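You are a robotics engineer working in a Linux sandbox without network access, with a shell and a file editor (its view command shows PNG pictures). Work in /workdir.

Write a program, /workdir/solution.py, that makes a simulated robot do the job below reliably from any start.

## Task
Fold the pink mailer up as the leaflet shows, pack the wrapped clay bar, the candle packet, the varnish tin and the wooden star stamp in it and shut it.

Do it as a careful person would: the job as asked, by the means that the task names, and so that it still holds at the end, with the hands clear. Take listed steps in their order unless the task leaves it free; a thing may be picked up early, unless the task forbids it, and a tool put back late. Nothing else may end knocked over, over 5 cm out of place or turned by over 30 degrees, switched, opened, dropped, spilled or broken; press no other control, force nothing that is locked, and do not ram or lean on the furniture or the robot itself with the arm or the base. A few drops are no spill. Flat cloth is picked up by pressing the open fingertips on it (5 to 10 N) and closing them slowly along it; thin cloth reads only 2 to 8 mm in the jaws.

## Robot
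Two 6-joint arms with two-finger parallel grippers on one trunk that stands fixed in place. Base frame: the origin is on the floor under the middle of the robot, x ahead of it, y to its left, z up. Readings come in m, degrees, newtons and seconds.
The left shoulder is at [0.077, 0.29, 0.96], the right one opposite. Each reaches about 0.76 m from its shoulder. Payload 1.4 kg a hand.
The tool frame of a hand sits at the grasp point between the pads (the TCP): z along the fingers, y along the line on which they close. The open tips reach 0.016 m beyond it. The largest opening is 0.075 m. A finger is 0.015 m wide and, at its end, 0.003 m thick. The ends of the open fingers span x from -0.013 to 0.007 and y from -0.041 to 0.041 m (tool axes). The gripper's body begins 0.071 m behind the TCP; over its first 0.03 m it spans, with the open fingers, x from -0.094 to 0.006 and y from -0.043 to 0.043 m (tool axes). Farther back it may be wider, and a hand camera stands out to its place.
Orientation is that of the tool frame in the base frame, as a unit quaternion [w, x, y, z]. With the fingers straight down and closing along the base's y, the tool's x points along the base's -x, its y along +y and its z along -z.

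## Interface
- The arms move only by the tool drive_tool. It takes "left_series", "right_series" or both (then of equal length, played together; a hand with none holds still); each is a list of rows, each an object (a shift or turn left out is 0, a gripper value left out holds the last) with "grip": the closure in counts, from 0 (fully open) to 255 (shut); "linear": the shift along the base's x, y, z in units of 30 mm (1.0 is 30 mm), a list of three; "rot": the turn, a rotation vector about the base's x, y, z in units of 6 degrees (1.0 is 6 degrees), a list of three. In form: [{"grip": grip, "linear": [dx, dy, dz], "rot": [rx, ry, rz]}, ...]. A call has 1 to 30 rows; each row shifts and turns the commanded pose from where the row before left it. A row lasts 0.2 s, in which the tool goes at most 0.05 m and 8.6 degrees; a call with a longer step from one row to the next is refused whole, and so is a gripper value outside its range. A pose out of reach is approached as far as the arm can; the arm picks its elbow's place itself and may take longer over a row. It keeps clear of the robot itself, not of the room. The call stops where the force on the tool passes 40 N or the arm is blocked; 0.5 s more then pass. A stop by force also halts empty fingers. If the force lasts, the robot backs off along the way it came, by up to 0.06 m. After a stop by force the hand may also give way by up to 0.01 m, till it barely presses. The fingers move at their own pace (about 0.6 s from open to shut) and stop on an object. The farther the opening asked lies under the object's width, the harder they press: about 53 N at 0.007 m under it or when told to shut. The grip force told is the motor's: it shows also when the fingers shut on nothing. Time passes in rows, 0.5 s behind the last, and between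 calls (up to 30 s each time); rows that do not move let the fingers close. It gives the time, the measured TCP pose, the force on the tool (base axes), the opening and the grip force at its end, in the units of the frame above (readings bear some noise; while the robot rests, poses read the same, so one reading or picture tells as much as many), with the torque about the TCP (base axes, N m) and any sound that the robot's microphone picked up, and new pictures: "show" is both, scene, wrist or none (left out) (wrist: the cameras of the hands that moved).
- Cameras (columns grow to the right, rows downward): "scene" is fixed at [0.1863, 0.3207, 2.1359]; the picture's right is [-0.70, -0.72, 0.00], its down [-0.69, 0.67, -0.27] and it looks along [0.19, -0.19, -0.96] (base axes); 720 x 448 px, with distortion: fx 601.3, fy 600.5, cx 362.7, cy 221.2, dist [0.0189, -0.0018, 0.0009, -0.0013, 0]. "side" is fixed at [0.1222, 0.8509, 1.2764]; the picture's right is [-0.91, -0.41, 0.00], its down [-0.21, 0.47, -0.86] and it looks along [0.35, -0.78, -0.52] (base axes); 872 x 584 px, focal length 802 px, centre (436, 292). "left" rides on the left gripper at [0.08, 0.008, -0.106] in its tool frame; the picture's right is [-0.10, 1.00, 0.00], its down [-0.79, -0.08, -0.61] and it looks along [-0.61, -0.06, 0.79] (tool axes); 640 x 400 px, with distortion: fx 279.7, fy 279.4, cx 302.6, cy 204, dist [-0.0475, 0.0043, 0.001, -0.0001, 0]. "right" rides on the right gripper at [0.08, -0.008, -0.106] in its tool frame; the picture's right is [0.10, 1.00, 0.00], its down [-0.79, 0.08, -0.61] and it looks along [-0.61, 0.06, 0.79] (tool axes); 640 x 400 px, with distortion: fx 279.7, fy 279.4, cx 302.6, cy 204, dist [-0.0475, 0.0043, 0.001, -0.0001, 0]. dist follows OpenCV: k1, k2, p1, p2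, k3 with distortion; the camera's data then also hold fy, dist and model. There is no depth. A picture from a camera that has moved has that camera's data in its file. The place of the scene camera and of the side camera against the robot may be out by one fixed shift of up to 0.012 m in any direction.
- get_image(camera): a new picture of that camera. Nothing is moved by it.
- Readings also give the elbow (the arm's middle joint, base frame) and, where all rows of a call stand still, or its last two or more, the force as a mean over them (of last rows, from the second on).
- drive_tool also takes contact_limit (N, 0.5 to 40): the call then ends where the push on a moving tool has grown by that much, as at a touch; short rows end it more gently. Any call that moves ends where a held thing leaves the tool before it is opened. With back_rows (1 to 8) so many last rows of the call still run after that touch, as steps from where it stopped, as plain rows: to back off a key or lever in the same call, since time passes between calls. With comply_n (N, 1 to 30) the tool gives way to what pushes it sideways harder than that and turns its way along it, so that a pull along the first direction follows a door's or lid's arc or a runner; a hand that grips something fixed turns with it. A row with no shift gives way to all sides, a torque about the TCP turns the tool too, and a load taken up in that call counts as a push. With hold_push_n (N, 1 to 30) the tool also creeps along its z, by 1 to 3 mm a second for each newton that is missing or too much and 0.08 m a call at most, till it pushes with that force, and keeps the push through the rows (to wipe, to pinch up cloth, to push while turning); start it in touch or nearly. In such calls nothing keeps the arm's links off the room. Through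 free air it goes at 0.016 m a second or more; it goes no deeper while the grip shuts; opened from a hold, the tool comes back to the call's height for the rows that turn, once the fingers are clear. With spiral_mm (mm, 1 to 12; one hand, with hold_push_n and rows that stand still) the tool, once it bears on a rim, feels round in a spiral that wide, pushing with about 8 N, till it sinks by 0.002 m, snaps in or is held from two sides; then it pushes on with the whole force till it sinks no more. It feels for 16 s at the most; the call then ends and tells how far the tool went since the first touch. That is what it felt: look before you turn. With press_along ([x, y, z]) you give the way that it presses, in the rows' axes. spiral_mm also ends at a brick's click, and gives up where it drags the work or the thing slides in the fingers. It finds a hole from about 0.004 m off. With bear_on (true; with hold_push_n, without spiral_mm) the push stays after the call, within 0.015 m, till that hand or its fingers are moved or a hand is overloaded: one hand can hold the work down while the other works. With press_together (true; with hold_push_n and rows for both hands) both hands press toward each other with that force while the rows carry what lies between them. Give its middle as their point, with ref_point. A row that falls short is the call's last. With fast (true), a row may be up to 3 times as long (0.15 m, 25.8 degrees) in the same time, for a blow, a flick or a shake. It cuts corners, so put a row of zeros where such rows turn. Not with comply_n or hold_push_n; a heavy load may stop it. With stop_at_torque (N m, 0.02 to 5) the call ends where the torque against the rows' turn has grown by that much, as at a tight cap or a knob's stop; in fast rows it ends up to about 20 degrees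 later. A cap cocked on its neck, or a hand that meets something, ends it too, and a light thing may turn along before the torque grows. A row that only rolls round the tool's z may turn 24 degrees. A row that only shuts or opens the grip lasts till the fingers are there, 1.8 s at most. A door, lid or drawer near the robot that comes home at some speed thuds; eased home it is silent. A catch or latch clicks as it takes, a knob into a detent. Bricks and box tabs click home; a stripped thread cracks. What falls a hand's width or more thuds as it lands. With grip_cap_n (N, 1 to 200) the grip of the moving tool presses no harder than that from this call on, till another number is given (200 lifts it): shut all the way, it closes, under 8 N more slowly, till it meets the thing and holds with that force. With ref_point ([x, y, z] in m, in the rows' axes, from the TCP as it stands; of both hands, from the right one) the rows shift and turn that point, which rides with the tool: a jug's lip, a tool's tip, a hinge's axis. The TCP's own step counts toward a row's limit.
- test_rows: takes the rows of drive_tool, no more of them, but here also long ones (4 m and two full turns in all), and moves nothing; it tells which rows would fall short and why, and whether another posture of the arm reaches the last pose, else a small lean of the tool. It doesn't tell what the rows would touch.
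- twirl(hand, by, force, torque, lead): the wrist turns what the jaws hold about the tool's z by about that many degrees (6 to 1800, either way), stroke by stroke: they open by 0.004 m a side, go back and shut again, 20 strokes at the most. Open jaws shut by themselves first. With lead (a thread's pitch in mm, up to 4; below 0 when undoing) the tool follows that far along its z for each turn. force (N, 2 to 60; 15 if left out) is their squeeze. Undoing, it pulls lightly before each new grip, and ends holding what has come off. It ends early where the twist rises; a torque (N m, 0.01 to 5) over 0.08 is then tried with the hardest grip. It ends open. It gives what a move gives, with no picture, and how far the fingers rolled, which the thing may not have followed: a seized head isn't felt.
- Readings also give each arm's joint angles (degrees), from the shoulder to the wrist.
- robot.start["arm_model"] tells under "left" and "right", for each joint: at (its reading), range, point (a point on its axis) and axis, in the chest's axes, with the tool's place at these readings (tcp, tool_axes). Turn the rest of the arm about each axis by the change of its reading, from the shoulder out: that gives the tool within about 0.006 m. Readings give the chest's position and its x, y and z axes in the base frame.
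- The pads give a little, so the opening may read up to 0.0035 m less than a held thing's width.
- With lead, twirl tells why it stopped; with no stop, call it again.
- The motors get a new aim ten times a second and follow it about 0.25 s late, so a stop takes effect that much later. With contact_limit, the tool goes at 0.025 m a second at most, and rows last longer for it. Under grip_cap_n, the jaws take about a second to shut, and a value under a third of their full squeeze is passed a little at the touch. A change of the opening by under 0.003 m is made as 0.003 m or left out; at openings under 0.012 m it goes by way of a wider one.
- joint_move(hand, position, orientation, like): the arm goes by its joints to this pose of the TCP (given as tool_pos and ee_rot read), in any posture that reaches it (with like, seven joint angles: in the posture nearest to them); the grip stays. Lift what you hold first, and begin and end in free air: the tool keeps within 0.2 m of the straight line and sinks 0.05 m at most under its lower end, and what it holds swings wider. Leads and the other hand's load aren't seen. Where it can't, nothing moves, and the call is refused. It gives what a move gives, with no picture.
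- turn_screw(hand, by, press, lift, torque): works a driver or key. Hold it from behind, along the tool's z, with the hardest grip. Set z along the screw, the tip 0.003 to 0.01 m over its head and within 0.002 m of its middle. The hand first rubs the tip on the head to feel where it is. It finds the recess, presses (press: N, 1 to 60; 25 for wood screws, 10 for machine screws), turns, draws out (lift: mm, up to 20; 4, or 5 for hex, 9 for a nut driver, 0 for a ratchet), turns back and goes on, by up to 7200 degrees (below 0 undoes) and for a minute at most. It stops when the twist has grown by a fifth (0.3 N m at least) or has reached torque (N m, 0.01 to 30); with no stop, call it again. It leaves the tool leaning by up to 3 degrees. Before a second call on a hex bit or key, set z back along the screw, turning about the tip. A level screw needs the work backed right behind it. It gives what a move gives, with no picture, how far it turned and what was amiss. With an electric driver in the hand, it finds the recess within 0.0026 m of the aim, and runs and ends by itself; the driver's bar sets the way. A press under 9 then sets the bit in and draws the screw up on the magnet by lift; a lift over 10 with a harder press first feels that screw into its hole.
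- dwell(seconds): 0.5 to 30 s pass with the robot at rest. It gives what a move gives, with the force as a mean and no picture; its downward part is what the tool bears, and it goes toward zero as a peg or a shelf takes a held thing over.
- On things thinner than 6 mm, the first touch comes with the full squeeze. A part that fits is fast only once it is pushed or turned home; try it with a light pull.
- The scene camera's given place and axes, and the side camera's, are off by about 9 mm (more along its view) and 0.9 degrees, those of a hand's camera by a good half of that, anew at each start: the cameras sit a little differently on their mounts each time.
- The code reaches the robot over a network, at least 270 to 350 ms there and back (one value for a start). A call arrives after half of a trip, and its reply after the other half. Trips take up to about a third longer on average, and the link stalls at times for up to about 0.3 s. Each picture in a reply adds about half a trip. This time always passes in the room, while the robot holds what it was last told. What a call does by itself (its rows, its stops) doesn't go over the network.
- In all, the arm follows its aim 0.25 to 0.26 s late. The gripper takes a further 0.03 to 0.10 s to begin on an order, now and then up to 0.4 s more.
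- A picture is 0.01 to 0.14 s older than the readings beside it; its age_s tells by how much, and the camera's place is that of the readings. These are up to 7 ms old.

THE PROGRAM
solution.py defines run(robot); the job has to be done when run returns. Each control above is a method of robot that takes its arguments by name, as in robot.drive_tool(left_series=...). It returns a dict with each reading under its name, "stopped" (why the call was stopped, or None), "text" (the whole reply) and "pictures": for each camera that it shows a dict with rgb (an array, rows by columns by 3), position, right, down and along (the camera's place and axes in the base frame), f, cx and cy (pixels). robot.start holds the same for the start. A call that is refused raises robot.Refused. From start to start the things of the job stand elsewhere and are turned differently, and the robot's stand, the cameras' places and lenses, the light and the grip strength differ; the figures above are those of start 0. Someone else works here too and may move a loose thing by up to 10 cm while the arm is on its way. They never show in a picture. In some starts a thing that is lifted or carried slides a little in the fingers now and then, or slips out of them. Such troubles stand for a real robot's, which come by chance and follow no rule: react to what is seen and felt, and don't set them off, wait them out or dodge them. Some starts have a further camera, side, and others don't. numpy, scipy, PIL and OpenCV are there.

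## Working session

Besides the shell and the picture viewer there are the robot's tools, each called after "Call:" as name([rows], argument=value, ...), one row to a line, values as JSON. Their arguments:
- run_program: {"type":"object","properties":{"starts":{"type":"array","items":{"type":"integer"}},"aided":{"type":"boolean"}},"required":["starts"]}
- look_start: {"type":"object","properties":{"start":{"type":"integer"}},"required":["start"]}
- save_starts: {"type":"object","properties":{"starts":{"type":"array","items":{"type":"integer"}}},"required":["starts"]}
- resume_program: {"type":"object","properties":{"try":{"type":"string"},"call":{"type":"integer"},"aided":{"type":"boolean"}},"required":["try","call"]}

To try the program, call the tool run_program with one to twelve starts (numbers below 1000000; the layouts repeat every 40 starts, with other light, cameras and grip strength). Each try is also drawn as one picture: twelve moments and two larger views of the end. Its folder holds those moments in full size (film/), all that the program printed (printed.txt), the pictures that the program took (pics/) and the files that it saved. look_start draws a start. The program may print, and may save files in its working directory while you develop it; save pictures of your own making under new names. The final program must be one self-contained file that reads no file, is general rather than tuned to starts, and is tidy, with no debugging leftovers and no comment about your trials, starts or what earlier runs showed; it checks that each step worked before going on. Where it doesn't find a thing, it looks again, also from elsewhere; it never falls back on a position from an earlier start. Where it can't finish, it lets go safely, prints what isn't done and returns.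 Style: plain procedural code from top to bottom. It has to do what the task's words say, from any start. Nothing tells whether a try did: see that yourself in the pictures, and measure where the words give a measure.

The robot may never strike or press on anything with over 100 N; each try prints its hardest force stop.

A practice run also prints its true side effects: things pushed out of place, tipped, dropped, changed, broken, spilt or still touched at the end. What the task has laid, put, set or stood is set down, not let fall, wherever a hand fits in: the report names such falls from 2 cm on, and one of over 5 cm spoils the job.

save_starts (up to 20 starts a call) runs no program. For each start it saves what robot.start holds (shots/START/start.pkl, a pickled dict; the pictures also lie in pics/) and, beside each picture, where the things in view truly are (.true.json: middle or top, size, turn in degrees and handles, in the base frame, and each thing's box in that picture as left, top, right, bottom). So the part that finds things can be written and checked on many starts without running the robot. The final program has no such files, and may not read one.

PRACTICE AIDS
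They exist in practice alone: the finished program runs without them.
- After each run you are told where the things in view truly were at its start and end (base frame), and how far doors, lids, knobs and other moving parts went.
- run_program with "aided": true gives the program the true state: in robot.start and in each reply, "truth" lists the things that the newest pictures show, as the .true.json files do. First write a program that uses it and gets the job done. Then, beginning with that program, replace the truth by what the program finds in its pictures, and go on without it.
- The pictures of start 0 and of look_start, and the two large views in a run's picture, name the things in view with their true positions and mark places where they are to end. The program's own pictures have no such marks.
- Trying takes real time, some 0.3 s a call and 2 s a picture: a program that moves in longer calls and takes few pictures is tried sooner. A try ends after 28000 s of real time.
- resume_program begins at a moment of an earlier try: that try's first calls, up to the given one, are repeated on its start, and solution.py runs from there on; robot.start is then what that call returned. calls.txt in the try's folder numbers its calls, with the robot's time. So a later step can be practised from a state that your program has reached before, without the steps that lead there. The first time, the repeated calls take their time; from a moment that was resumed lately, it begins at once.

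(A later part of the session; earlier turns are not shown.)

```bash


def pinch(hand, what, way=None):
    drive(hand, way or to(width=0), rest=4)
    rep('pinch ' + what, hand)
    insist(0.9 < opening(hand) < 9, "the jaws have missed the " + what)


def let_go(hand):
    tip = tip_meant(hand)[0]
    drive(hand, [to(tip, push=-3 * UP), to(tip + 8 * UP), to(tip + 80 * UP)], step=20)


# ---------------------------------------------------------------- bringing the blank to where both hands can work

def short_of_leaflet(box):
    """This pose of the mailer, or one so much nearer that it keeps clear of the leaflet."""
    points = (mailer_points(box, S["folds"]) - placed(S["leaflet"], [0, 0, 0])) @ about_z(S["leaflet"][2])
    room = (0.45 * points[:, 2] - points[:, 0])[np.abs(points[:, 1]) < 225].min(initial=500)
    return box + [min(0, room - 16), 0, 0]


def change_to(goal, start=None):
    start = S["box"] if start is None else start
    return np.r_[goal[:2] - start[:2], wrap(goal[2] - start[2])]


def poses_between(start, change, count):
    return [start] + [short_of_leaflet(start + k * change) for k in np.linspace(0, 1, count)[1:]]


def choose_stations():
    """The long walls are raised with the lid toward the nearer hand, all the rest with the lid away from the robot."""
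    S["first"] = "left" if abs(wrap(S["box"][2])) < 90 else "right"
    S["sideways"] = short_of_leaflet(np.array([max(440, S["edge"] + 105), -60.0 * SIDE[S["first"]], 90.0 - 90 * SIDE[S["first"]]]))
    x, y, angle = S["leaflet"]
    S["station"] = np.array([min(max(425, S["edge"] + 85), x + y * np.tan(np.radians(angle)) - 200), 0.0, -90.0])
    swept = poses_between(S["box"], change_to(S["sideways"]), 9) + poses_between(S["sideways"], change_to(S["station"], S["sideways"]), 9)
    needed = np.any([footprint(box, 25) for box in swept], 0).astype(np.uint8)
    cv2.rectangle(needed, *cells(placed(S["station"], [(-305, -170, 0), (305, 150, 0)])).tolist(), 1, -1)
    S["out of the way"] = cv2.distanceTransform(1 - needed, cv2.DIST_L2, 5) * GRID


PRESS_SPOTS = np.array([(side * x, y, CARD) for side in (1, -1) for x, y in (
    (195, 30), (195, -30), (170, 0), (125, 35), (125, -35), (118, 85), (118, -85), (110, 180), (60, 200), (50, 250),
    (0, 250), (60, 140), (60, -90), (30, -90), (70, 0))])


def at_ease(hand, path):
    """The most upright attitude in which the arm reaches all along a path near the table."""
    way = max(path - S[hand]["point"][0], key=lambda v: np.linalg.norm(v[:2]))
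    return attitude(bearing(way), max(8.0, (np.linalg.norm(way[:2]) - 410) / 4.5))


def pressing_pair(poses):
    """Two spots far apart on the blank that the hands can press on all along its way, as their paths; or None."""
    paths = np.array([placed(box, PRESS_SPOTS) for box in poses]).swapaxes(0, 1)
    usable = {}
    for hand in HANDS:
        around = (cKDTree(S["fixtures"]), np.zeros((1, 4)))
        usable[hand] = [path for path in paths if path[:, 0].min() > S["edge"] + 25 and at_ease(hand, path)[2, 2] < -0.72
                        and all(is_free(hand, touch(point + 2 * UP, at_ease(hand, path)), around) for point in path[::3])]
    pair = max(product(*usable.values()), key=lambda ab: (ab[0] - ab[1])[:, 1].min(), default=None)
    return pair if pair and (pair[0] - pair[1])[:, 1].min() > 110 else None


def slide_blank(goal):
    """Press on the blank with both hands and carry it toward a pose, by one stroke."""
    change = change_to(goal)
    change /= np.ceil(max(abs(change[2]) / 65, 0.01))
    for share in ([1, 1, 1], [0.5, 0.5, 0.5], [0.5, 0.5, 0], [0.25, 0.25, 0.25]):
        poses = poses_between(S["box"], change * share, 7)
        pair = pressing_pair(poses)
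        if pair:
            break
    insist(pair, "the hands cannot both reach the blank")
    ways = {}
    for hand, path in zip(HANDS, pair):
        axes = at_ease(hand, path)
        drag = [2.6 * unit(b - a + 1e-6) - 7 * UP for a, b in zip(path, path[1:])]
        ways[hand] = ([touch(path[0] + 60 * UP, axes, free=True), touch(path[0] + 8 * UP, axes), touch(path[0], axes, -UP, step=2.5),
                       touch(path[0], axes, -7 * UP), touch(path[0], axes, drag[0])]
                      + [touch(p, axes, f) for p, f in zip(path[1:], drag)]
                      + [touch(path[-1], axes, -4 * UP), touch(path[-1] + 6 * UP, axes), touch(path[-1] + 70 * UP, axes)])
    if clearances(S["left"], joints_for(S["left"], ways["left"][0]["tip"], ways["left"][0]["axes"])[0], 0, surroundings("left"))[1] < 20:
        stand_aside("right")
    move(**ways, step=14)
    S["box"] = S["box"] + 0.85 * (poses[-1] - S["box"])


# ---------------------------------------------------------------- the front and back walls

def hold_down(hand, spot, axes):
    drive(hand, [touch(spot + 80 * UP, axes, free=True), touch(spot + 8 * UP, axes), touch(spot, axes, -UP, step=2.5),
                 touch(spot, axes, -18 * UP)], step=20)


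def scoop(hand, edge, outward, width=50.0):
    """Get a finger under the cut edge of a long flat flap; gives the means to place that finger, or None.

    One corner of the pad lifts the edge by friction. The finger then rocks about that corner till its
    other corner hangs below the card, leans back and slips in."""
    lengthwise = np.cross(outward, UP)
    side = np.sign(lengthwise[0])

    def finger(point, pitch, lean, push=(0, 0, 0), skew=0.0, **manner):
        axes = turn(-lean * lengthwise) @ attitude(bearing(side * lengthwise) - side * skew, pitch)
        return touch(point, axes, push, np.array([-7.0, side * width / 2, 0.0]), width, **manner)
    start, press = edge + 8 * outward, -4 * outward
    drive(hand, [finger(start + 40 * UP, -2, 10, skew=16, free=True), finger(start + 8 * UP, -2, 10, skew=16),
                 finger(start, -2, 10, -UP, 16, step=2), finger(edge - outward, -2, 10, press - UP, 16, step=1.5),
                 finger(edge - outward, -2, 10, press - 7 * UP, 16)])
    edge = edge + (np.clip(astray(hand) @ outward, -5, 5) - 1) * outward
    rep('seat', hand)
    top = edge + 24 * UP - 1.5 * outward
    drive(hand, [finger(edge + UP, -2, 10, press, 16, step=0.7), finger(top, -2, 7, press, 16, step=5),
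                 finger(top, 32, 7, press, 16), finger(top + UP, 32, 22, press)], swing=4)
    rep('top', hand, pic='scene')
    if astray(hand) @ outward < -10:
        drive(hand, finger(top + 25 * outward + 20 * UP, 32, 22))
        return None
    drive(hand, [finger(top + 2 * UP, 32, 45, press / 2), finger(top - 12 * outward + 12 * UP, 32, 50, press / 4, step=5)], swing=5)
    return finger


def astride(hinge, outward, angle, reach, pitch, width, **manner):
    """A waypoint for the jaws on either side of a flap that stands at an angle."""
    return to(hinge + reach * ray(outward, angle)[0], leaning(outward, 90 - angle, pitch), width, **manner)


def by_lid(wall, lid, torque=0.0, press=0.0, width=0.0, depth=66.0, **manner):
    """A waypoint for the jaws on tuck and lid, which then bend the back wall like a rod.

    wall and lid are their angles to the table, torque is what the wall's crease takes."""
    out = along(0, 1, 0)
    (radial, onward), rod = ray(out, wall), (162 - depth) * ray(out, lid)[0]
    own = np.sign(lid - wall) * crease_torque(abs(lid - wall), 164)
    force = (torque - own) / 59 * onward - press * radial
    return to(at(0, 56.5, 1.5) + 59 * radial + rod, leaning(out, 90 - lid, 28), width,
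              np.r_[force, np.cross(force, rod) + own * np.cross(out, UP)], **manner)


def by_front(hand, angle, torque=0.0, press=0.0, width=0.0, lift=0.0, x=0.0, **manner):
    """A waypoint for the jaws on the front wall."""
    out, hinge = along(0, -1, 0), placed(S["box"], [-SIDE[hand] * x, -56.5, 1.5 + lift])
    return to(hinge + 14 * ray(out, angle)[0], leaning(out, 90 - angle, 36, hinge - S[hand]["point"][0]), width,
              np.r_[-press * UP, torque * np.cross(out, UP)], **manner)


def take_lid(hand):
    """Get the jaws round the end of the lid, off the table or where it already stands up."""
    out, wall, lid = along(0, 1, 0), fold("back"), fold("back") + fold("lid")
    if 59 * ray(out, wall)[0][2] + 162 * ray(out, lid)[0][2] > 28:
        end = by_lid(wall, lid, depth=0)["tip"]
        drive(hand, [astride(end, out, max(lid, 36), 50, 28, 70, free=True), astride(end, out, max(lid, 36), -25, 28, 70)], step=15)
        wall, lid = max(wall, 28), max(lid, 42)
    else:
        finger = next(filter(None, (scoop(hand, at(x, 277.4, -0.5), out) for x in (-30, -10, -42))), None)
        insist(finger, "the finger does not get under the lid")
        drive(hand, [finger(at(-30, 56.5, 1.5) + 200 * ray(out, a)[0], 32, 52, 0.7 * ray(out, a)[1]) for a in (15, 25)], step=15)
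        wall, lid = 28, 42
    drive(hand, [by_lid(wall, lid, 60, width=50, depth=30), by_lid(wall, lid, 60, width=50)], step=15)
    pinch(hand, "lid", by_lid(wall + 2, lid, 120))


def raise_front(hand, helper):
    """With its back wall set, the blank tilts on the lid; the helper takes the front wall and bends it well past square."""
    back, out = at(0, 56.5, 1.5), along(0, 1, 0)
    drive(helper, astride(back, -out, 24, 215, 36, 60, free=True))
    drive(hand, by_lid(22, 22, -30, 1), swing=5, rest=1)
    rep('tilt', hand, pic='scene')
    drive(helper, astride(back, -out, 24, 127, 36, 60), step=20)
    pinch(helper, "front wall")
    move(**{hand: [by_lid(30, 25), by_lid(38, 28, 0, 1), by_lid(40, 28, 0, 1)],
            helper: [by_front(helper, 45, 120, lift=28), by_front(helper, 60, 190, lift=5), by_front(helper, 70, 220, 4, step=3)]}, step=15)


def raise_long_walls():
    """The creases spring back, so each wall is bent far beyond square."""
    hand, helper = work_with(S["first"])
    if fold("front") < 25:
        hold_down(helper, at(20, -25, CARD), facing(0, 15, 25))
        take_lid(hand)
        drive(hand, [by_lid(a, a - 5, crease_torque(a, 186), 3) for a in (50, 75, 100)], swing=5, rest=1)
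        rep('back', hand, helper, pic='scene')
        drive(hand, [by_lid(75, 75, 150, 3), by_lid(55, 55, 0, 1)], swing=5)
        let_go(helper)
        S["folds"].update(back=55.0, lid=0.0)
        raise_front(hand, helper)
    else:
        hold_by_front(helper, fold("front"), 0)
        take_lid(hand)
        drive(hand, by_lid(40, 28, 0, 1), swing=5)
    drive(helper, [by_front(helper, a, crease_torque(a, 186) + 35 * max(0, a - 132), np.interp(a, [110, 143], [7, 11]))
                   for a in (110, 135, 143)], swing=5, rest=2)
    rep('front', hand, helper, pic='scene')
    drive(helper, [by_front(helper, 110, 150, 7), by_front(helper, 80, 0, 8)], swing=5)
    drive(hand, [by_lid(*stage) for stage in ((65, 55, 120, 3), (90, 68, 240, 6), (112, 76, 300, 8), (130, 80, 330, 9), (146, 82, 720, 10))],
          step=10, swing=5, rest=2)
    rep('back', hand, helper, pic='scene')
    drive(hand, [by_lid(138, 84, 330, 5), by_lid(125, 84, 200, 4), by_lid(105, 86, 100, 3), by_lid(88, 88, 0, 1)], step=10, swing=5)
    move(**{hand: to(width=40), helper: to(width=40)}, rest=2)
    move(**{hand: by_lid(86, 76, width=40, depth=-25), helper: by_front(helper, 80, width=40, lift=80)})
    S["holder"] = None
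    S["folds"].update(front=79.0, back=78.0, lid=-33.0, tuck=0.0)
    stand_aside(hand)
    inspect(helper, "back", "lid", "front")
    insist(min(fold("front"), fold("back")) > 62, "the front and back walls do not stand")


# ---------------------------------------------------------------- holding and shifting the box

def take_hold(hand):
    """Note how the box lies in a hand that has gripped it."""
    tip, axes = tip_now(hand)
    S["hold"] = (hand, axes.T @ (placed(S["box"], [0, 0, 0]) - tip), axes.T @ about_z(S["box"][2])[:, 0])


def follow_hold():
    hand, middle, right = S["hold"]
    tip, axes = tip_now(hand)
    S["box"] = np.r_[(tip + axes @ middle)[:2], bearing(axes @ right)]


def square_to(hand, outward, offset):
    """A wall lies flat between the jaws: correct the box's turn and its place across that wall."""
    tip, axes = tip_now(hand)
    normal = axes[:, 1] * np.sign(axes[:, 1] @ outward)
    level = unit(normal * [1, 1, 0])
    shift = normal @ (tip - at(0, 0, 1.5)) / (normal @ level) - offset
    S["box"] = S["box"] + np.r_[shift * level[:2], wrap(bearing(level) - bearing(outward))]


def release():
    hand, S["holder"] = S["holder"], None
    if hand:
        tip = tip_meant(hand)[0]
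        drive(hand, to(tip), rest=1)
        drive(hand, to(width=36), rest=2)
        drive(hand, to(tip + 100 * UP))


def hold_by_front(hand, angle=80.0, x=50.0):
    if S["holder"] != hand:
        release()
        if not is_free(hand, by_front(hand, angle, width=56, lift=10, x=x), surroundings(hand), -50):
            stand_aside(other(hand))
        drive(hand, [by_front(hand, angle - 4, width=56, lift=110, x=x, free=True), by_front(hand, angle - 2, width=56, lift=10, x=x)])
        pinch(hand, "front wall", by_front(hand, angle, lift=10, x=x))
        square_to(hand, along(0, -1, 0), 56.5)
        S["holder"] = hand
    drive(hand, by_front(hand, angle, 0, 12, lift=10, x=x), rest=1)
    take_hold(hand)
    S["folds"]["front"] = angle


def shift_box(goal, holder):
    """Slide the box to a pose by the hand that holds it."""
    change, push = change_to(goal), S[holder]["push"]
    if np.abs(change / [8, 8, 3]).max() > 1:
        drive(holder, to(), rest=1)
        take_hold(holder)
        tip, axes = tip_meant(holder)
        held = (tip - at(0, 0, 0)) @ about_z(S["box"][2])
        drive(holder, [to(placed(box, held), about_z(box[2] - S["box"][2]) @ axes) for box in poses_between(S["box"], change, 7)[1:]],
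              step=15, swing=5, rest=2)
        follow_hold()
        drive(holder, to(push=push), rest=1)


# ---------------------------------------------------------------- the ears and side walls

def fold_ear(hand, end):
    """Push the left ear of the front (-1) or back (1) wall round, till it springs back to square."""
    out = along(-1, 0, 0)
    upward, inward = ray(along(0, end, 0), 80)
    hinge = at(-90, 56.5 * end, 1.5) + 25 * upward

    def tip(angle, force=0.0, off=6.0, reach=38.0):
        c, s = np.cos(np.radians(angle)), np.sin(np.radians(angle))
        radial, onward = c * out + s * inward, c * inward - s * out
        axes = leaning(out, np.interp(angle, [0, 150], [38, 28]), np.interp(angle, [0, 150], [20, 18 + 18 * end]))
        return to(hinge + reach * radial - off * onward, axes, 0, force * onward)
    start = tip(0, off=36, reach=42)
    drive(hand, [to(start["tip"] + 50 * out + 90 * UP, start["axes"], 0, free=True), to(start["tip"] + 30 * out + 15 * UP), start])
    drive(hand, [tip(a, crease_torque(a, 55) / 38) for a in (0, 20, 40, 60, 80, 100, 120, 135, 148, 158)], step=8, rest=1)
    rep('ear', hand, pic='scene')
    drive(hand, [tip(130, 1.3), tip(112, 0.7), tip(90), tip(80, off=18)], step=12)
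    drive(hand, to(tip_meant(hand)[0] + 90 * UP + 30 * out))


def nudge_back_wall(hand):
    """Push the back wall upright again, near its left corner."""
    axes = leaning(along(-1, 0, 0), 66, 22)
    drive(hand, [to(at(-190, 96, 100), axes, 0, free=True), to(at(-130, 96, 45)), to(at(-76, 96, 28)),
                 to(at(-76, 65, 30), push=along(0, -4, 0), step=6)], rest=1)
    rep('nudge', hand, pic='scene')
    drive(hand, [to(at(-76, 90, 30), step=5), to(at(-130, 96, 45)), to(at(-190, 96, 100))])


def beside(way, height, push=(0, 0), **manner):
    """A waypoint for the shut fingers, so far outside the foot of the left wall and so high."""
    out = along(-1, 0, 0)
    return to(at(-93.3 - way, 0, height), leaning(out, 60, 20), 0, push[1] * UP - push[0] * out, **manner)


def raise_side(hand, holder):
    """The holder tilts the box, so that a finger gets under the left flap and can push it upright."""
    crease, pivot = np.cross(along(-1, 0, 0), UP), at(93.3, 0, 0)
    (grip, level), push, tilt = tip_meant(holder), S[holder]["push"], turn(9 * crease)
    drive(hand, beside(170, 70, free=True))
    move(**{hand: beside(160, 16), holder: to(pivot + tilt @ (grip - pivot), tilt @ level, push=-2 * UP)}, step=15, swing=3, rest=1)
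    drive(hand, beside(105, 18), step=12)
    move(**{hand: [beside(92, 50), beside(84, 58, (0.5, 1))], holder: [to(grip, level, push=-2 * UP), to(grip, push=push)]}, step=8)
    drive(hand, [beside(62, 76, (1, 1)), beside(35, 88, (1.5, 0.5)), beside(0, 92, (2, 0))], step=12, rest=1)
    rep('raised', hand, holder, pic='scene')
    drive(hand, [beside(45, 80), beside(90, 55), beside(135, 60), beside(150, 165)], step=20)
    follow_hold()


def fold_ears(side):
    """Turn in both ears of a side, and give its flap a first bend so that it clears them later."""
    hand, holder = work_with(side)
    ears, wall = [side + " front ear", side + " back ear"], side + " wall"
    hold_by_front(holder)
    if np.abs(change_to(S["station"]) / [15, 15, 6]).max() > 1:
        stand_aside(hand)
        shift_box(S["station"], holder)
    inspect(hand)
    for end, ear in zip((-1, 1), ears):
        if fold(ear) < 60:
            fold_ear(hand, end)
            S["folds"][ear] = 90.0
    if side == S["first"]:
        nudge_back_wall(hand)
    if fold(wall) < 25:
        raise_side(hand, holder)
        S["folds"][wall] = 42.0
    inspect(hand, wall, *ears)
    insist(min(map(fold, ears)) > 60 and fold(wall) > 25, "the " + side + " ears and flap have not stayed")


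def clamp_ears(hand):
    """Take both ears of a side in one light pinch and ease it down, which draws the back wall upright."""
    axes = leaning(along(-1, 0, 0), 0, 46)
    drive(hand, [to(at(-90, 15, 155), axes, 36, free=True), to(at(-90, 15, 26), step=20)], rest=1)
    drive(hand, to(width=0), rest=12, grip_cap_n=6)
    rep('light', hand, pic='scene')
    start, goal, push = tip_now(hand)[0], tip_meant(hand)[0] + along(0, -5, -10), 3.0
    for _ in range(8):
        drive(hand, to(goal, push=-push * UP, step=3), rest=1)
        short = 8 + 0.42 * push - (start - tip_now(hand)[0])[2]
        if short < 1:
            break
        push += min(0.4 * short, 2)
    drive(hand, to(push=-push * UP), rest=3, grip_cap_n=200)
    drive(hand, to(push=-14 * UP), rest=1)
    rep(f'firm {push}', hand, pic='scene')
    insist(0.9 < opening(hand) < 7, "the jaws have missed the ears")


def roll_side(hand):
    """Roll the inner half of the left wall over the ears, squeeze it home and draw its tabs down into their slots."""
    out, hinge = along(-1, 0, 0), at(-93.3, 0, 0)

    def jaws(outer, inner, push=(0, 0), **manner):
        """Both fingertips are given by their way inward from the wall's foot and their height."""
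        span, middle = np.subtract(inner, outer), np.add(inner, outer) / 2
        return to(hinge - middle[0] * out + middle[1] * UP, leaning(out, bearing(span), 20), np.linalg.norm(span),
                  push[1] * UP - push[0] * out, **manner)
    drive(hand, [beside(150, 165, free=True), beside(150, 25), beside(85, 25)], step=20)
    S["heard"] = []
    for way in ([jaws((-90, 22), (-70, 65), (0.5, 1))],
                [jaws((-60, 20), (-32, 80), (1, 0.5)), jaws((-28, 28), (4, 94), (1.5, 0))],
                [jaws((-12, 30), (26, 94), (2, -1)), jaws((-2, 32), (42, 87), (2, -2))],
                [jaws((-2, 40), (47, 76), (1.5, -3)), jaws((-2, 44), (47, 63), (1, -3))],
                [jaws((-2, 44), (47, 52), (0, -3)), jaws((-2, 38), (45, 38), (0, -3))],
                [jaws((-2, 24), (39, 24), (0, -2)), jaws((-2, 19), (30, 19), (0, -1)), jaws((-2, 18), (22, 18), (0, -1))]):
        drive(hand, way, step=5, swing=4, rest=2)
    rep('roll', hand, pic='scene')
    drive(hand, jaws((3, 18), (3.01, 18)), rest=4)
    rep('shut', hand, pic='scene')
    squeezed = opening(hand)
    drive(hand, to(width=0), rest=8, grip_cap_n=8)
    for z, force in ((15, 6), (12, 10)):
        drive(hand, jaws((3, z), (3.01, z), (0, -force)), step=2, rest=2)
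    rep('slide', hand, pic='scene')
    drive(hand, jaws((3, 14), (3.01, 14)))
    drive(hand, jaws((-10, 14), (17, 14)), rest=1, grip_cap_n=200)
    drive(hand, jaws((-10, 95), (17, 95)))
    insist(5 < squeezed < 12, "the inner wall does not come home")
    drive(hand, [to(at(-89, 0, 90), facing(0, 0, 20), 0), to(at(-89, 0, 70)), to(at(-89, 0, 63), step=2), to(at(-89, 0, 61), push=-20 * UP)], rest=2)
    rep('seat', hand, pic='scene')
    let_go(hand)


def lock_side(side):
    """Roll a side wall home while the other hand keeps the front and back walls square from the far side."""
    hand, holder = side, other(side)
    parts = [side + " wall", side + " top", side + " inner"]
    if fold(holder + " inner") > 60:
        work_with(holder)
        drive(holder, [to(at(-90, 0, 95), leaning(along(-1, 0, 0), 0, 20), 36, free=True), to(at(-90, 0, 35))])
        drive(holder, to(width=0), rest=3)
        insist(5 < opening(holder) < 12, "the jaws have missed the side wall")
        square_to(holder, along(-1, 0, 0), 90)
        drive(holder, to(push=-12 * UP), rest=1)
    else:
        hold_by_front(hand, 89)
        inspect(holder)
        work_with(holder)
        clamp_ears(holder)
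        release()
        S["folds"].update(front=88.0, back=87.0)
    inspect(hand)
    work_with(hand)
    roll_side(hand)
    S["folds"].update(dict.fromkeys(parts, 90.0))
    tip = tip_meant(holder)[0]
    drive(holder, to(tip), rest=1)
    drive(holder, to(width=30), rest=2)
    drive(holder, to(tip + 145 * UP))
    stand_aside(holder)
    inspect(hand, *parts)
    insist(S["heard"] and min(map(fold, parts)) > 60, "the " + side + " wall's tabs have not clicked home")
E
cat > src/e_lid.py <<'E'


# ---------------------------------------------------------------- the lid

UPRIGHT = 8.0       # the lid's lean while its wings are folded


def on_lid(lid, x, way, ahead=0.0):
    """A point so far along the lid from its hinge, and so far ahead of its inner face."""
    radial, onward = ray(along(0, 1, 0), 90 + lid)
    return at(x, 57.5, 60.5) + way * radial + ahead * onward


def by_tuck(lid, tuck, torque=0.0, own=0.0, press=0.0, width=0.0, x=-40.0, **manner):
    """A waypoint for the jaws on the tuck flap; torque and own are what the lid's crease and its own take."""
    back = along(0, 1, 0)
    radial, onward = ray(back, 90 + lid)
    rod, force = 20 * ray(back, 90 + lid + tuck)[0], (torque - own) / 109.5 * onward - press * radial
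    return to(on_lid(lid, x, 109.5) + rod, leaning(back, -lid - tuck, 55, along(1, 0, 0)), width,
              np.r_[force, np.cross(force, rod) + own * np.cross(back, UP)], **manner)


def bend_tuck(hand):
    """Pinch the tuck flap on the lid that leans back, bend it well past square and raise the lid with it."""
    lid, tuck = fold("back") + fold("lid") - 90, fold("tuck")
    if tuck < 35:
        drive(hand, [to(on_lid(lid, -190, 150), by_tuck(lid, 52)["axes"], OPEN, free=True),
                     to(on_lid(lid, -110, 135)), to(on_lid(lid, -40, 130))], step=15)
    else:
        drive(hand, [by_tuck(lid, tuck, width=40, x=-190, free=True), by_tuck(lid, tuck, width=40)], step=15)
    pinch(hand, "tuck flap", by_tuck(lid - 2, max(tuck, 54), -100, 150))
    if tuck < 60:
        drive(hand, [by_tuck(-40, 90, -110, 210, 6), by_tuck(-42, 123, -140, 290, 6)], step=12, swing=5, rest=1)
        rep('tuck', hand, other(hand), pic='scene')
        drive(hand, by_tuck(-18, 82, 50, 50, 5), step=12, swing=5)
    drive(hand, by_tuck(UPRIGHT, 68, 170, 0, 5), step=12, swing=5, rest=1)
    rep('lid', hand, other(hand), pic='scene')
    S["folds"].update(lid=90 + UPRIGHT - fold("back"), tuck=68.0)


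def leave_tuck(hand):
    drive(hand, by_tuck(UPRIGHT, 68), rest=1)
    drive(hand, to(width=30), rest=2)
    drive(hand, [by_tuck(UPRIGHT, 68, width=30, x=-110), to(on_lid(UPRIGHT, -190, 130), by_tuck(UPRIGHT, 20)["axes"])])


def by_wing(beyond, ahead, width=70.0, push=(0, 0), **manner):
    """A waypoint for the leading finger's pad, so far beyond the wing's crease and so far ahead of the lid."""
    out, back = along(-1, 0, 0), along(0, 1, 0)
    return to(on_lid(UPRIGHT, -82 - beyond, 53, ahead - width / 2), leaning(back, -UPRIGHT, 64, -out), width,
              push[0] * out + push[1] * ray(back, 90 + UPRIGHT)[1], **manner)


def fold_wing(hand):
    """Push the left wing round with one finger and squeeze it against the lid, which the hand then holds."""
    drive(hand, [by_wing(100, -20, 20, free=True), by_wing(33, -20, 20)])
    for way in ([by_wing(33, 0, 30, (0, 1)), by_wing(32, 20, 50, (-1, 1.5))], [by_wing(22, 32, push=(-2, 1))], [by_wing(2, 35, push=(-3, 0))],
                [by_wing(-11, 32, 60, (-3, -1))], [by_wing(-19, 26, 34, (-2, 0))]):
        drive(hand, way, step=6, rest=1)
    drive(hand, by_wing(-19, 3, 0), rest=3)
    rep('crimp', hand, other(hand), pic='scene')
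    insist(3 < opening(hand) < 10, "the " + hand + " wing has slipped off the finger")
    drive(hand, to(push=np.r_[-6 * UP, 150 * np.cross(along(0, 1, 0), UP)]))
    S["folds"][hand + " wing"] = 100.0


def leave_wing(hand):
    drive(hand, to())
    drive(hand, [by_wing(-19, 20, 36), by_wing(-6, 36, 56), by_wing(25, 36, 56), by_wing(100, 30, 56)], step=12)


def fold_lid_flaps():
    """The tuck flap comes first, as the folded wings would stop it; one hand always holds the lid for the other."""
    hand, helper = work_with("right")
    hold_by_front(helper, 89)
    shift_box(S["station"], helper)
    inspect(hand)
    bend_tuck(hand)
    follow_hold()
    release()
    work_with(helper)
    fold_wing(helper)
    take_hold(helper)
    work_with(hand)
    leave_tuck(hand)
    fold_wing(hand)
    leave_wing(hand)
    work_with(helper)
    follow_hold()
    shift_box(S["station"] + [-5, 0, 17], helper)
    leave_wing(helper)
    S["folds"]["lid"] = -4.0
    stand_aside(helper)
    inspect(hand, "lid", "tuck", "left wing", "right wing")
    insist(fold("tuck") > 50 and min(fold("left wing"), fold("right wing")) > 75, "the lid's flaps have not stayed folded")


def prop(hand):
    """Stand one fingertip on the table behind the box, with the other against its back wall."""
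    axes = leaning(along(0, 1, 0), 21, 45, along(1, 0, 0))
    part, foot = CORNER + [0, np.sign(axes[:, 1] @ along(0, 1, 0)) * 35, 0], at(0, 124, 0)
    drive(hand, [touch(foot + along(-130, 10, 70), axes, part=part, width=66, free=True),
                 touch(foot + along(0, 20, 10), axes, part=part, width=66), touch(foot + 6 * UP, axes, part=part, width=66, step=5),
                 touch(foot, axes, -UP, part, 66, step=2.5), touch(foot, axes, -15 * UP, part, 66)], rest=1)
    rep('prop', hand, pic='scene')


def over_corner(lid, tuck, lean, spare=0.0, load=(0, 0)):
    """A waypoint with one fingertip on the tuck flap and the other on the lid, or so far off it."""
    back = along(0, 1, 0)
    onward, (flap, inward) = ray(back, 90 + lid)[1], ray(back, 90 + lid + tuck)
    corner = on_lid(lid, 0, 109.5)
    axes = leaning(back, lean, 36, along(1, 0, 0))
    across = axes[:, 1] * np.sign(axes[:, 1] @ back)
    front = corner + 31 * flap - 2 * inward
    width = min(OPEN, (front - corner + 2 * onward) @ onward / -(across @ onward) + spare)
    return touch(front + across * width / 2, axes, load[0] * onward + load[1] * inward, width=width)


def guide_tuck_in(hand):
    """Bring the lid down with the tuck flap held back, till its end is inside the front wall."""
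    start, more = over_corner(2, 70, -8, 12), np.zeros(3)
    drive(hand, to(start["tip"] + 40 * UP, start["axes"], start["width"], free=True))
    for stage in ((2, 70, -8, 12), (20, 80, -4, 12, (0, 1.5)), (34, 90, -2, 8, (0, 3)), (42, 102, -8, 2, (0.5, 4)), (48, 112, -14, 0, (1.5, 5)),
                  (55, 114, -18, 0, (2.5, 5.5)), (62, 114, -20, 0, (3, 5.5)), (68, 112, -20, 0, (3, 5.5)), (74, 108, -20, 0, (3, 5))):
        way = over_corner(*stage)
        way["push"][:3] += more
        drive(hand, way, step=6, swing=4, rest=2)
        more += 0.5 * force_short(hand) * (stage[0] > 30)
        rep(f'close {stage[:2]}', hand, pic='scene')
    axes = leaning(along(0, 1, 0), 0, 36, along(1, 0, 0))
    rear = CORNER + [0, OPEN / 2 * np.sign(axes[:, 1] @ along(0, 1, 0)), 0]
    drive(hand, [touch(on_lid(lid, 0, 56, -2), axes, -force * UP, rear, OPEN) for lid, force in ((73, 4), (82, 7), (90, 11))], step=4, swing=4, rest=2)
    rep('pressed', hand, pic='scene')
    let_go(hand)


def press_lid(hand):
    axes = leaning(along(0, 1, 0), 0, 25, along(1, 0, 0))
    drive(hand, [touch(on_lid(90, 0, 96, -60), axes), touch(on_lid(90, 0, 96, -22), axes),
                 touch(on_lid(90, 0, 96, -2), axes, -4 * UP, step=3), touch(on_lid(90, 0, 96, 0), axes, -14 * UP)], rest=2)
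    rep('home', hand, pic='scene')
    let_go(hand)


def shut_lid():
    if fold("lid") < 60:
        work_with("left")
        prop("left")
        work_with("right")
        guide_tuck_in("right")
        press_lid("right")
        let_go("left")
    else:
        work_with("right")
        drive("right", touch(on_lid(90, 0, 96, -80), leaning(along(0, 1, 0), 0, 25, along(1, 0, 0)), free=True))
        press_lid("right")
    S["folds"].update({"lid": 90.0, "tuck": 92.0})
    stand_aside("left")
    inspect("right", "lid")
    insist(fold("back") + fold("lid") > 172, "the lid has not stayed shut")
E
cat > src/f_run.py <<'E'


# ---------------------------------------------------------------- the job

def get_ready():
    for hand in HANDS:
        anchor(hand)
    stand_aside(*HANDS)
    find_blank()
    views = survey()
    insist(any(find_leaflet(view, S["box"]) for view in views), "the leaflet is not in sight")
    S["edge"] = 250
    for name in ITEMS:
        look_for(name, views)
    find_table(views, S["box"])
    choose_stations()


def in_the_way(name):
    return S["out of the way"][tuple(cells(S["items"][name])[::-1])] < 36 or not any(grips(name, S["items"][name], True))


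def clear_away(name):
    look_for(name)
    if in_the_way(name):
        park(name)


def lay_blank():
    stand_aside(*HANDS)
    inspect(other(S["first"]))
    for _ in range(7):
        if np.abs(change_to(S["sideways"]) / [12, 25, 6]).max() < 1:
            stand_aside(*HANDS)
            survey()
            return
        slide_blank(S["sideways"])
        inspect(other(S["first"]))
    raise Setback("the blank does not slide into place")


def pack(name):
    look_for(name)
    if not is_packed(name):
        if not any(grips(name, S["items"][name], True)):
            park(name)
        hand = next(grips(name, S["items"][name], True))[0]
        stand_aside(other(hand))
        inspect(hand)
        put_in(name)
        stand_aside(hand)
        look_for(name)
        note('packed', name)
        insist(is_packed(name), "the " + name + " does not lie clear of the walls")


def persist(step, *arguments):
    """Do a step; after a setback let go, look at the mailer again and try anew."""
    for tries_left in (3, 2, 1, 0):
        try:
            if tries_left < 3 and S["cameras"]:
                stand_aside(*HANDS)
                inspect("left", *S["folds"])
            return step(*arguments)
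        except Setback as trouble:
            print("Setback:", trouble)
            note('setback', trouble)
            back_off()
            if not tries_left:
                raise


def steps():
    yield "find the mailer and the things", get_ready
    for name in ITEMS:
        yield "move the " + name + " out of the way", clear_away, name
    yield "lay the blank in reach", lay_blank
    yield "raise the front and back walls", raise_long_walls
    sides = other(S.get("first", "left")), S.get("first", "left")
    for side in sides:
        yield "fold the " + side + " ears in", fold_ears, side
    for side in sides:
        yield "roll and lock the " + side + " wall", lock_side, side
    for name in ITEMS:
        yield "pack the " + name, pack, name
    yield "fold the lid's flaps", fold_lid_flaps
    yield "shut the lid", shut_lid


def run(robot):
    set_up_arms(robot)
    to_do = steps()
    for what, *step in to_do:
        try:
            persist(*step)
        except Setback:
            print("Not done:", "; ".join([what] + [later[0] for later in to_do]))
            return
    stand_aside(*HANDS)
    print("The mailer is folded, packed and shut.")
E
```

```text
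(no output)
```

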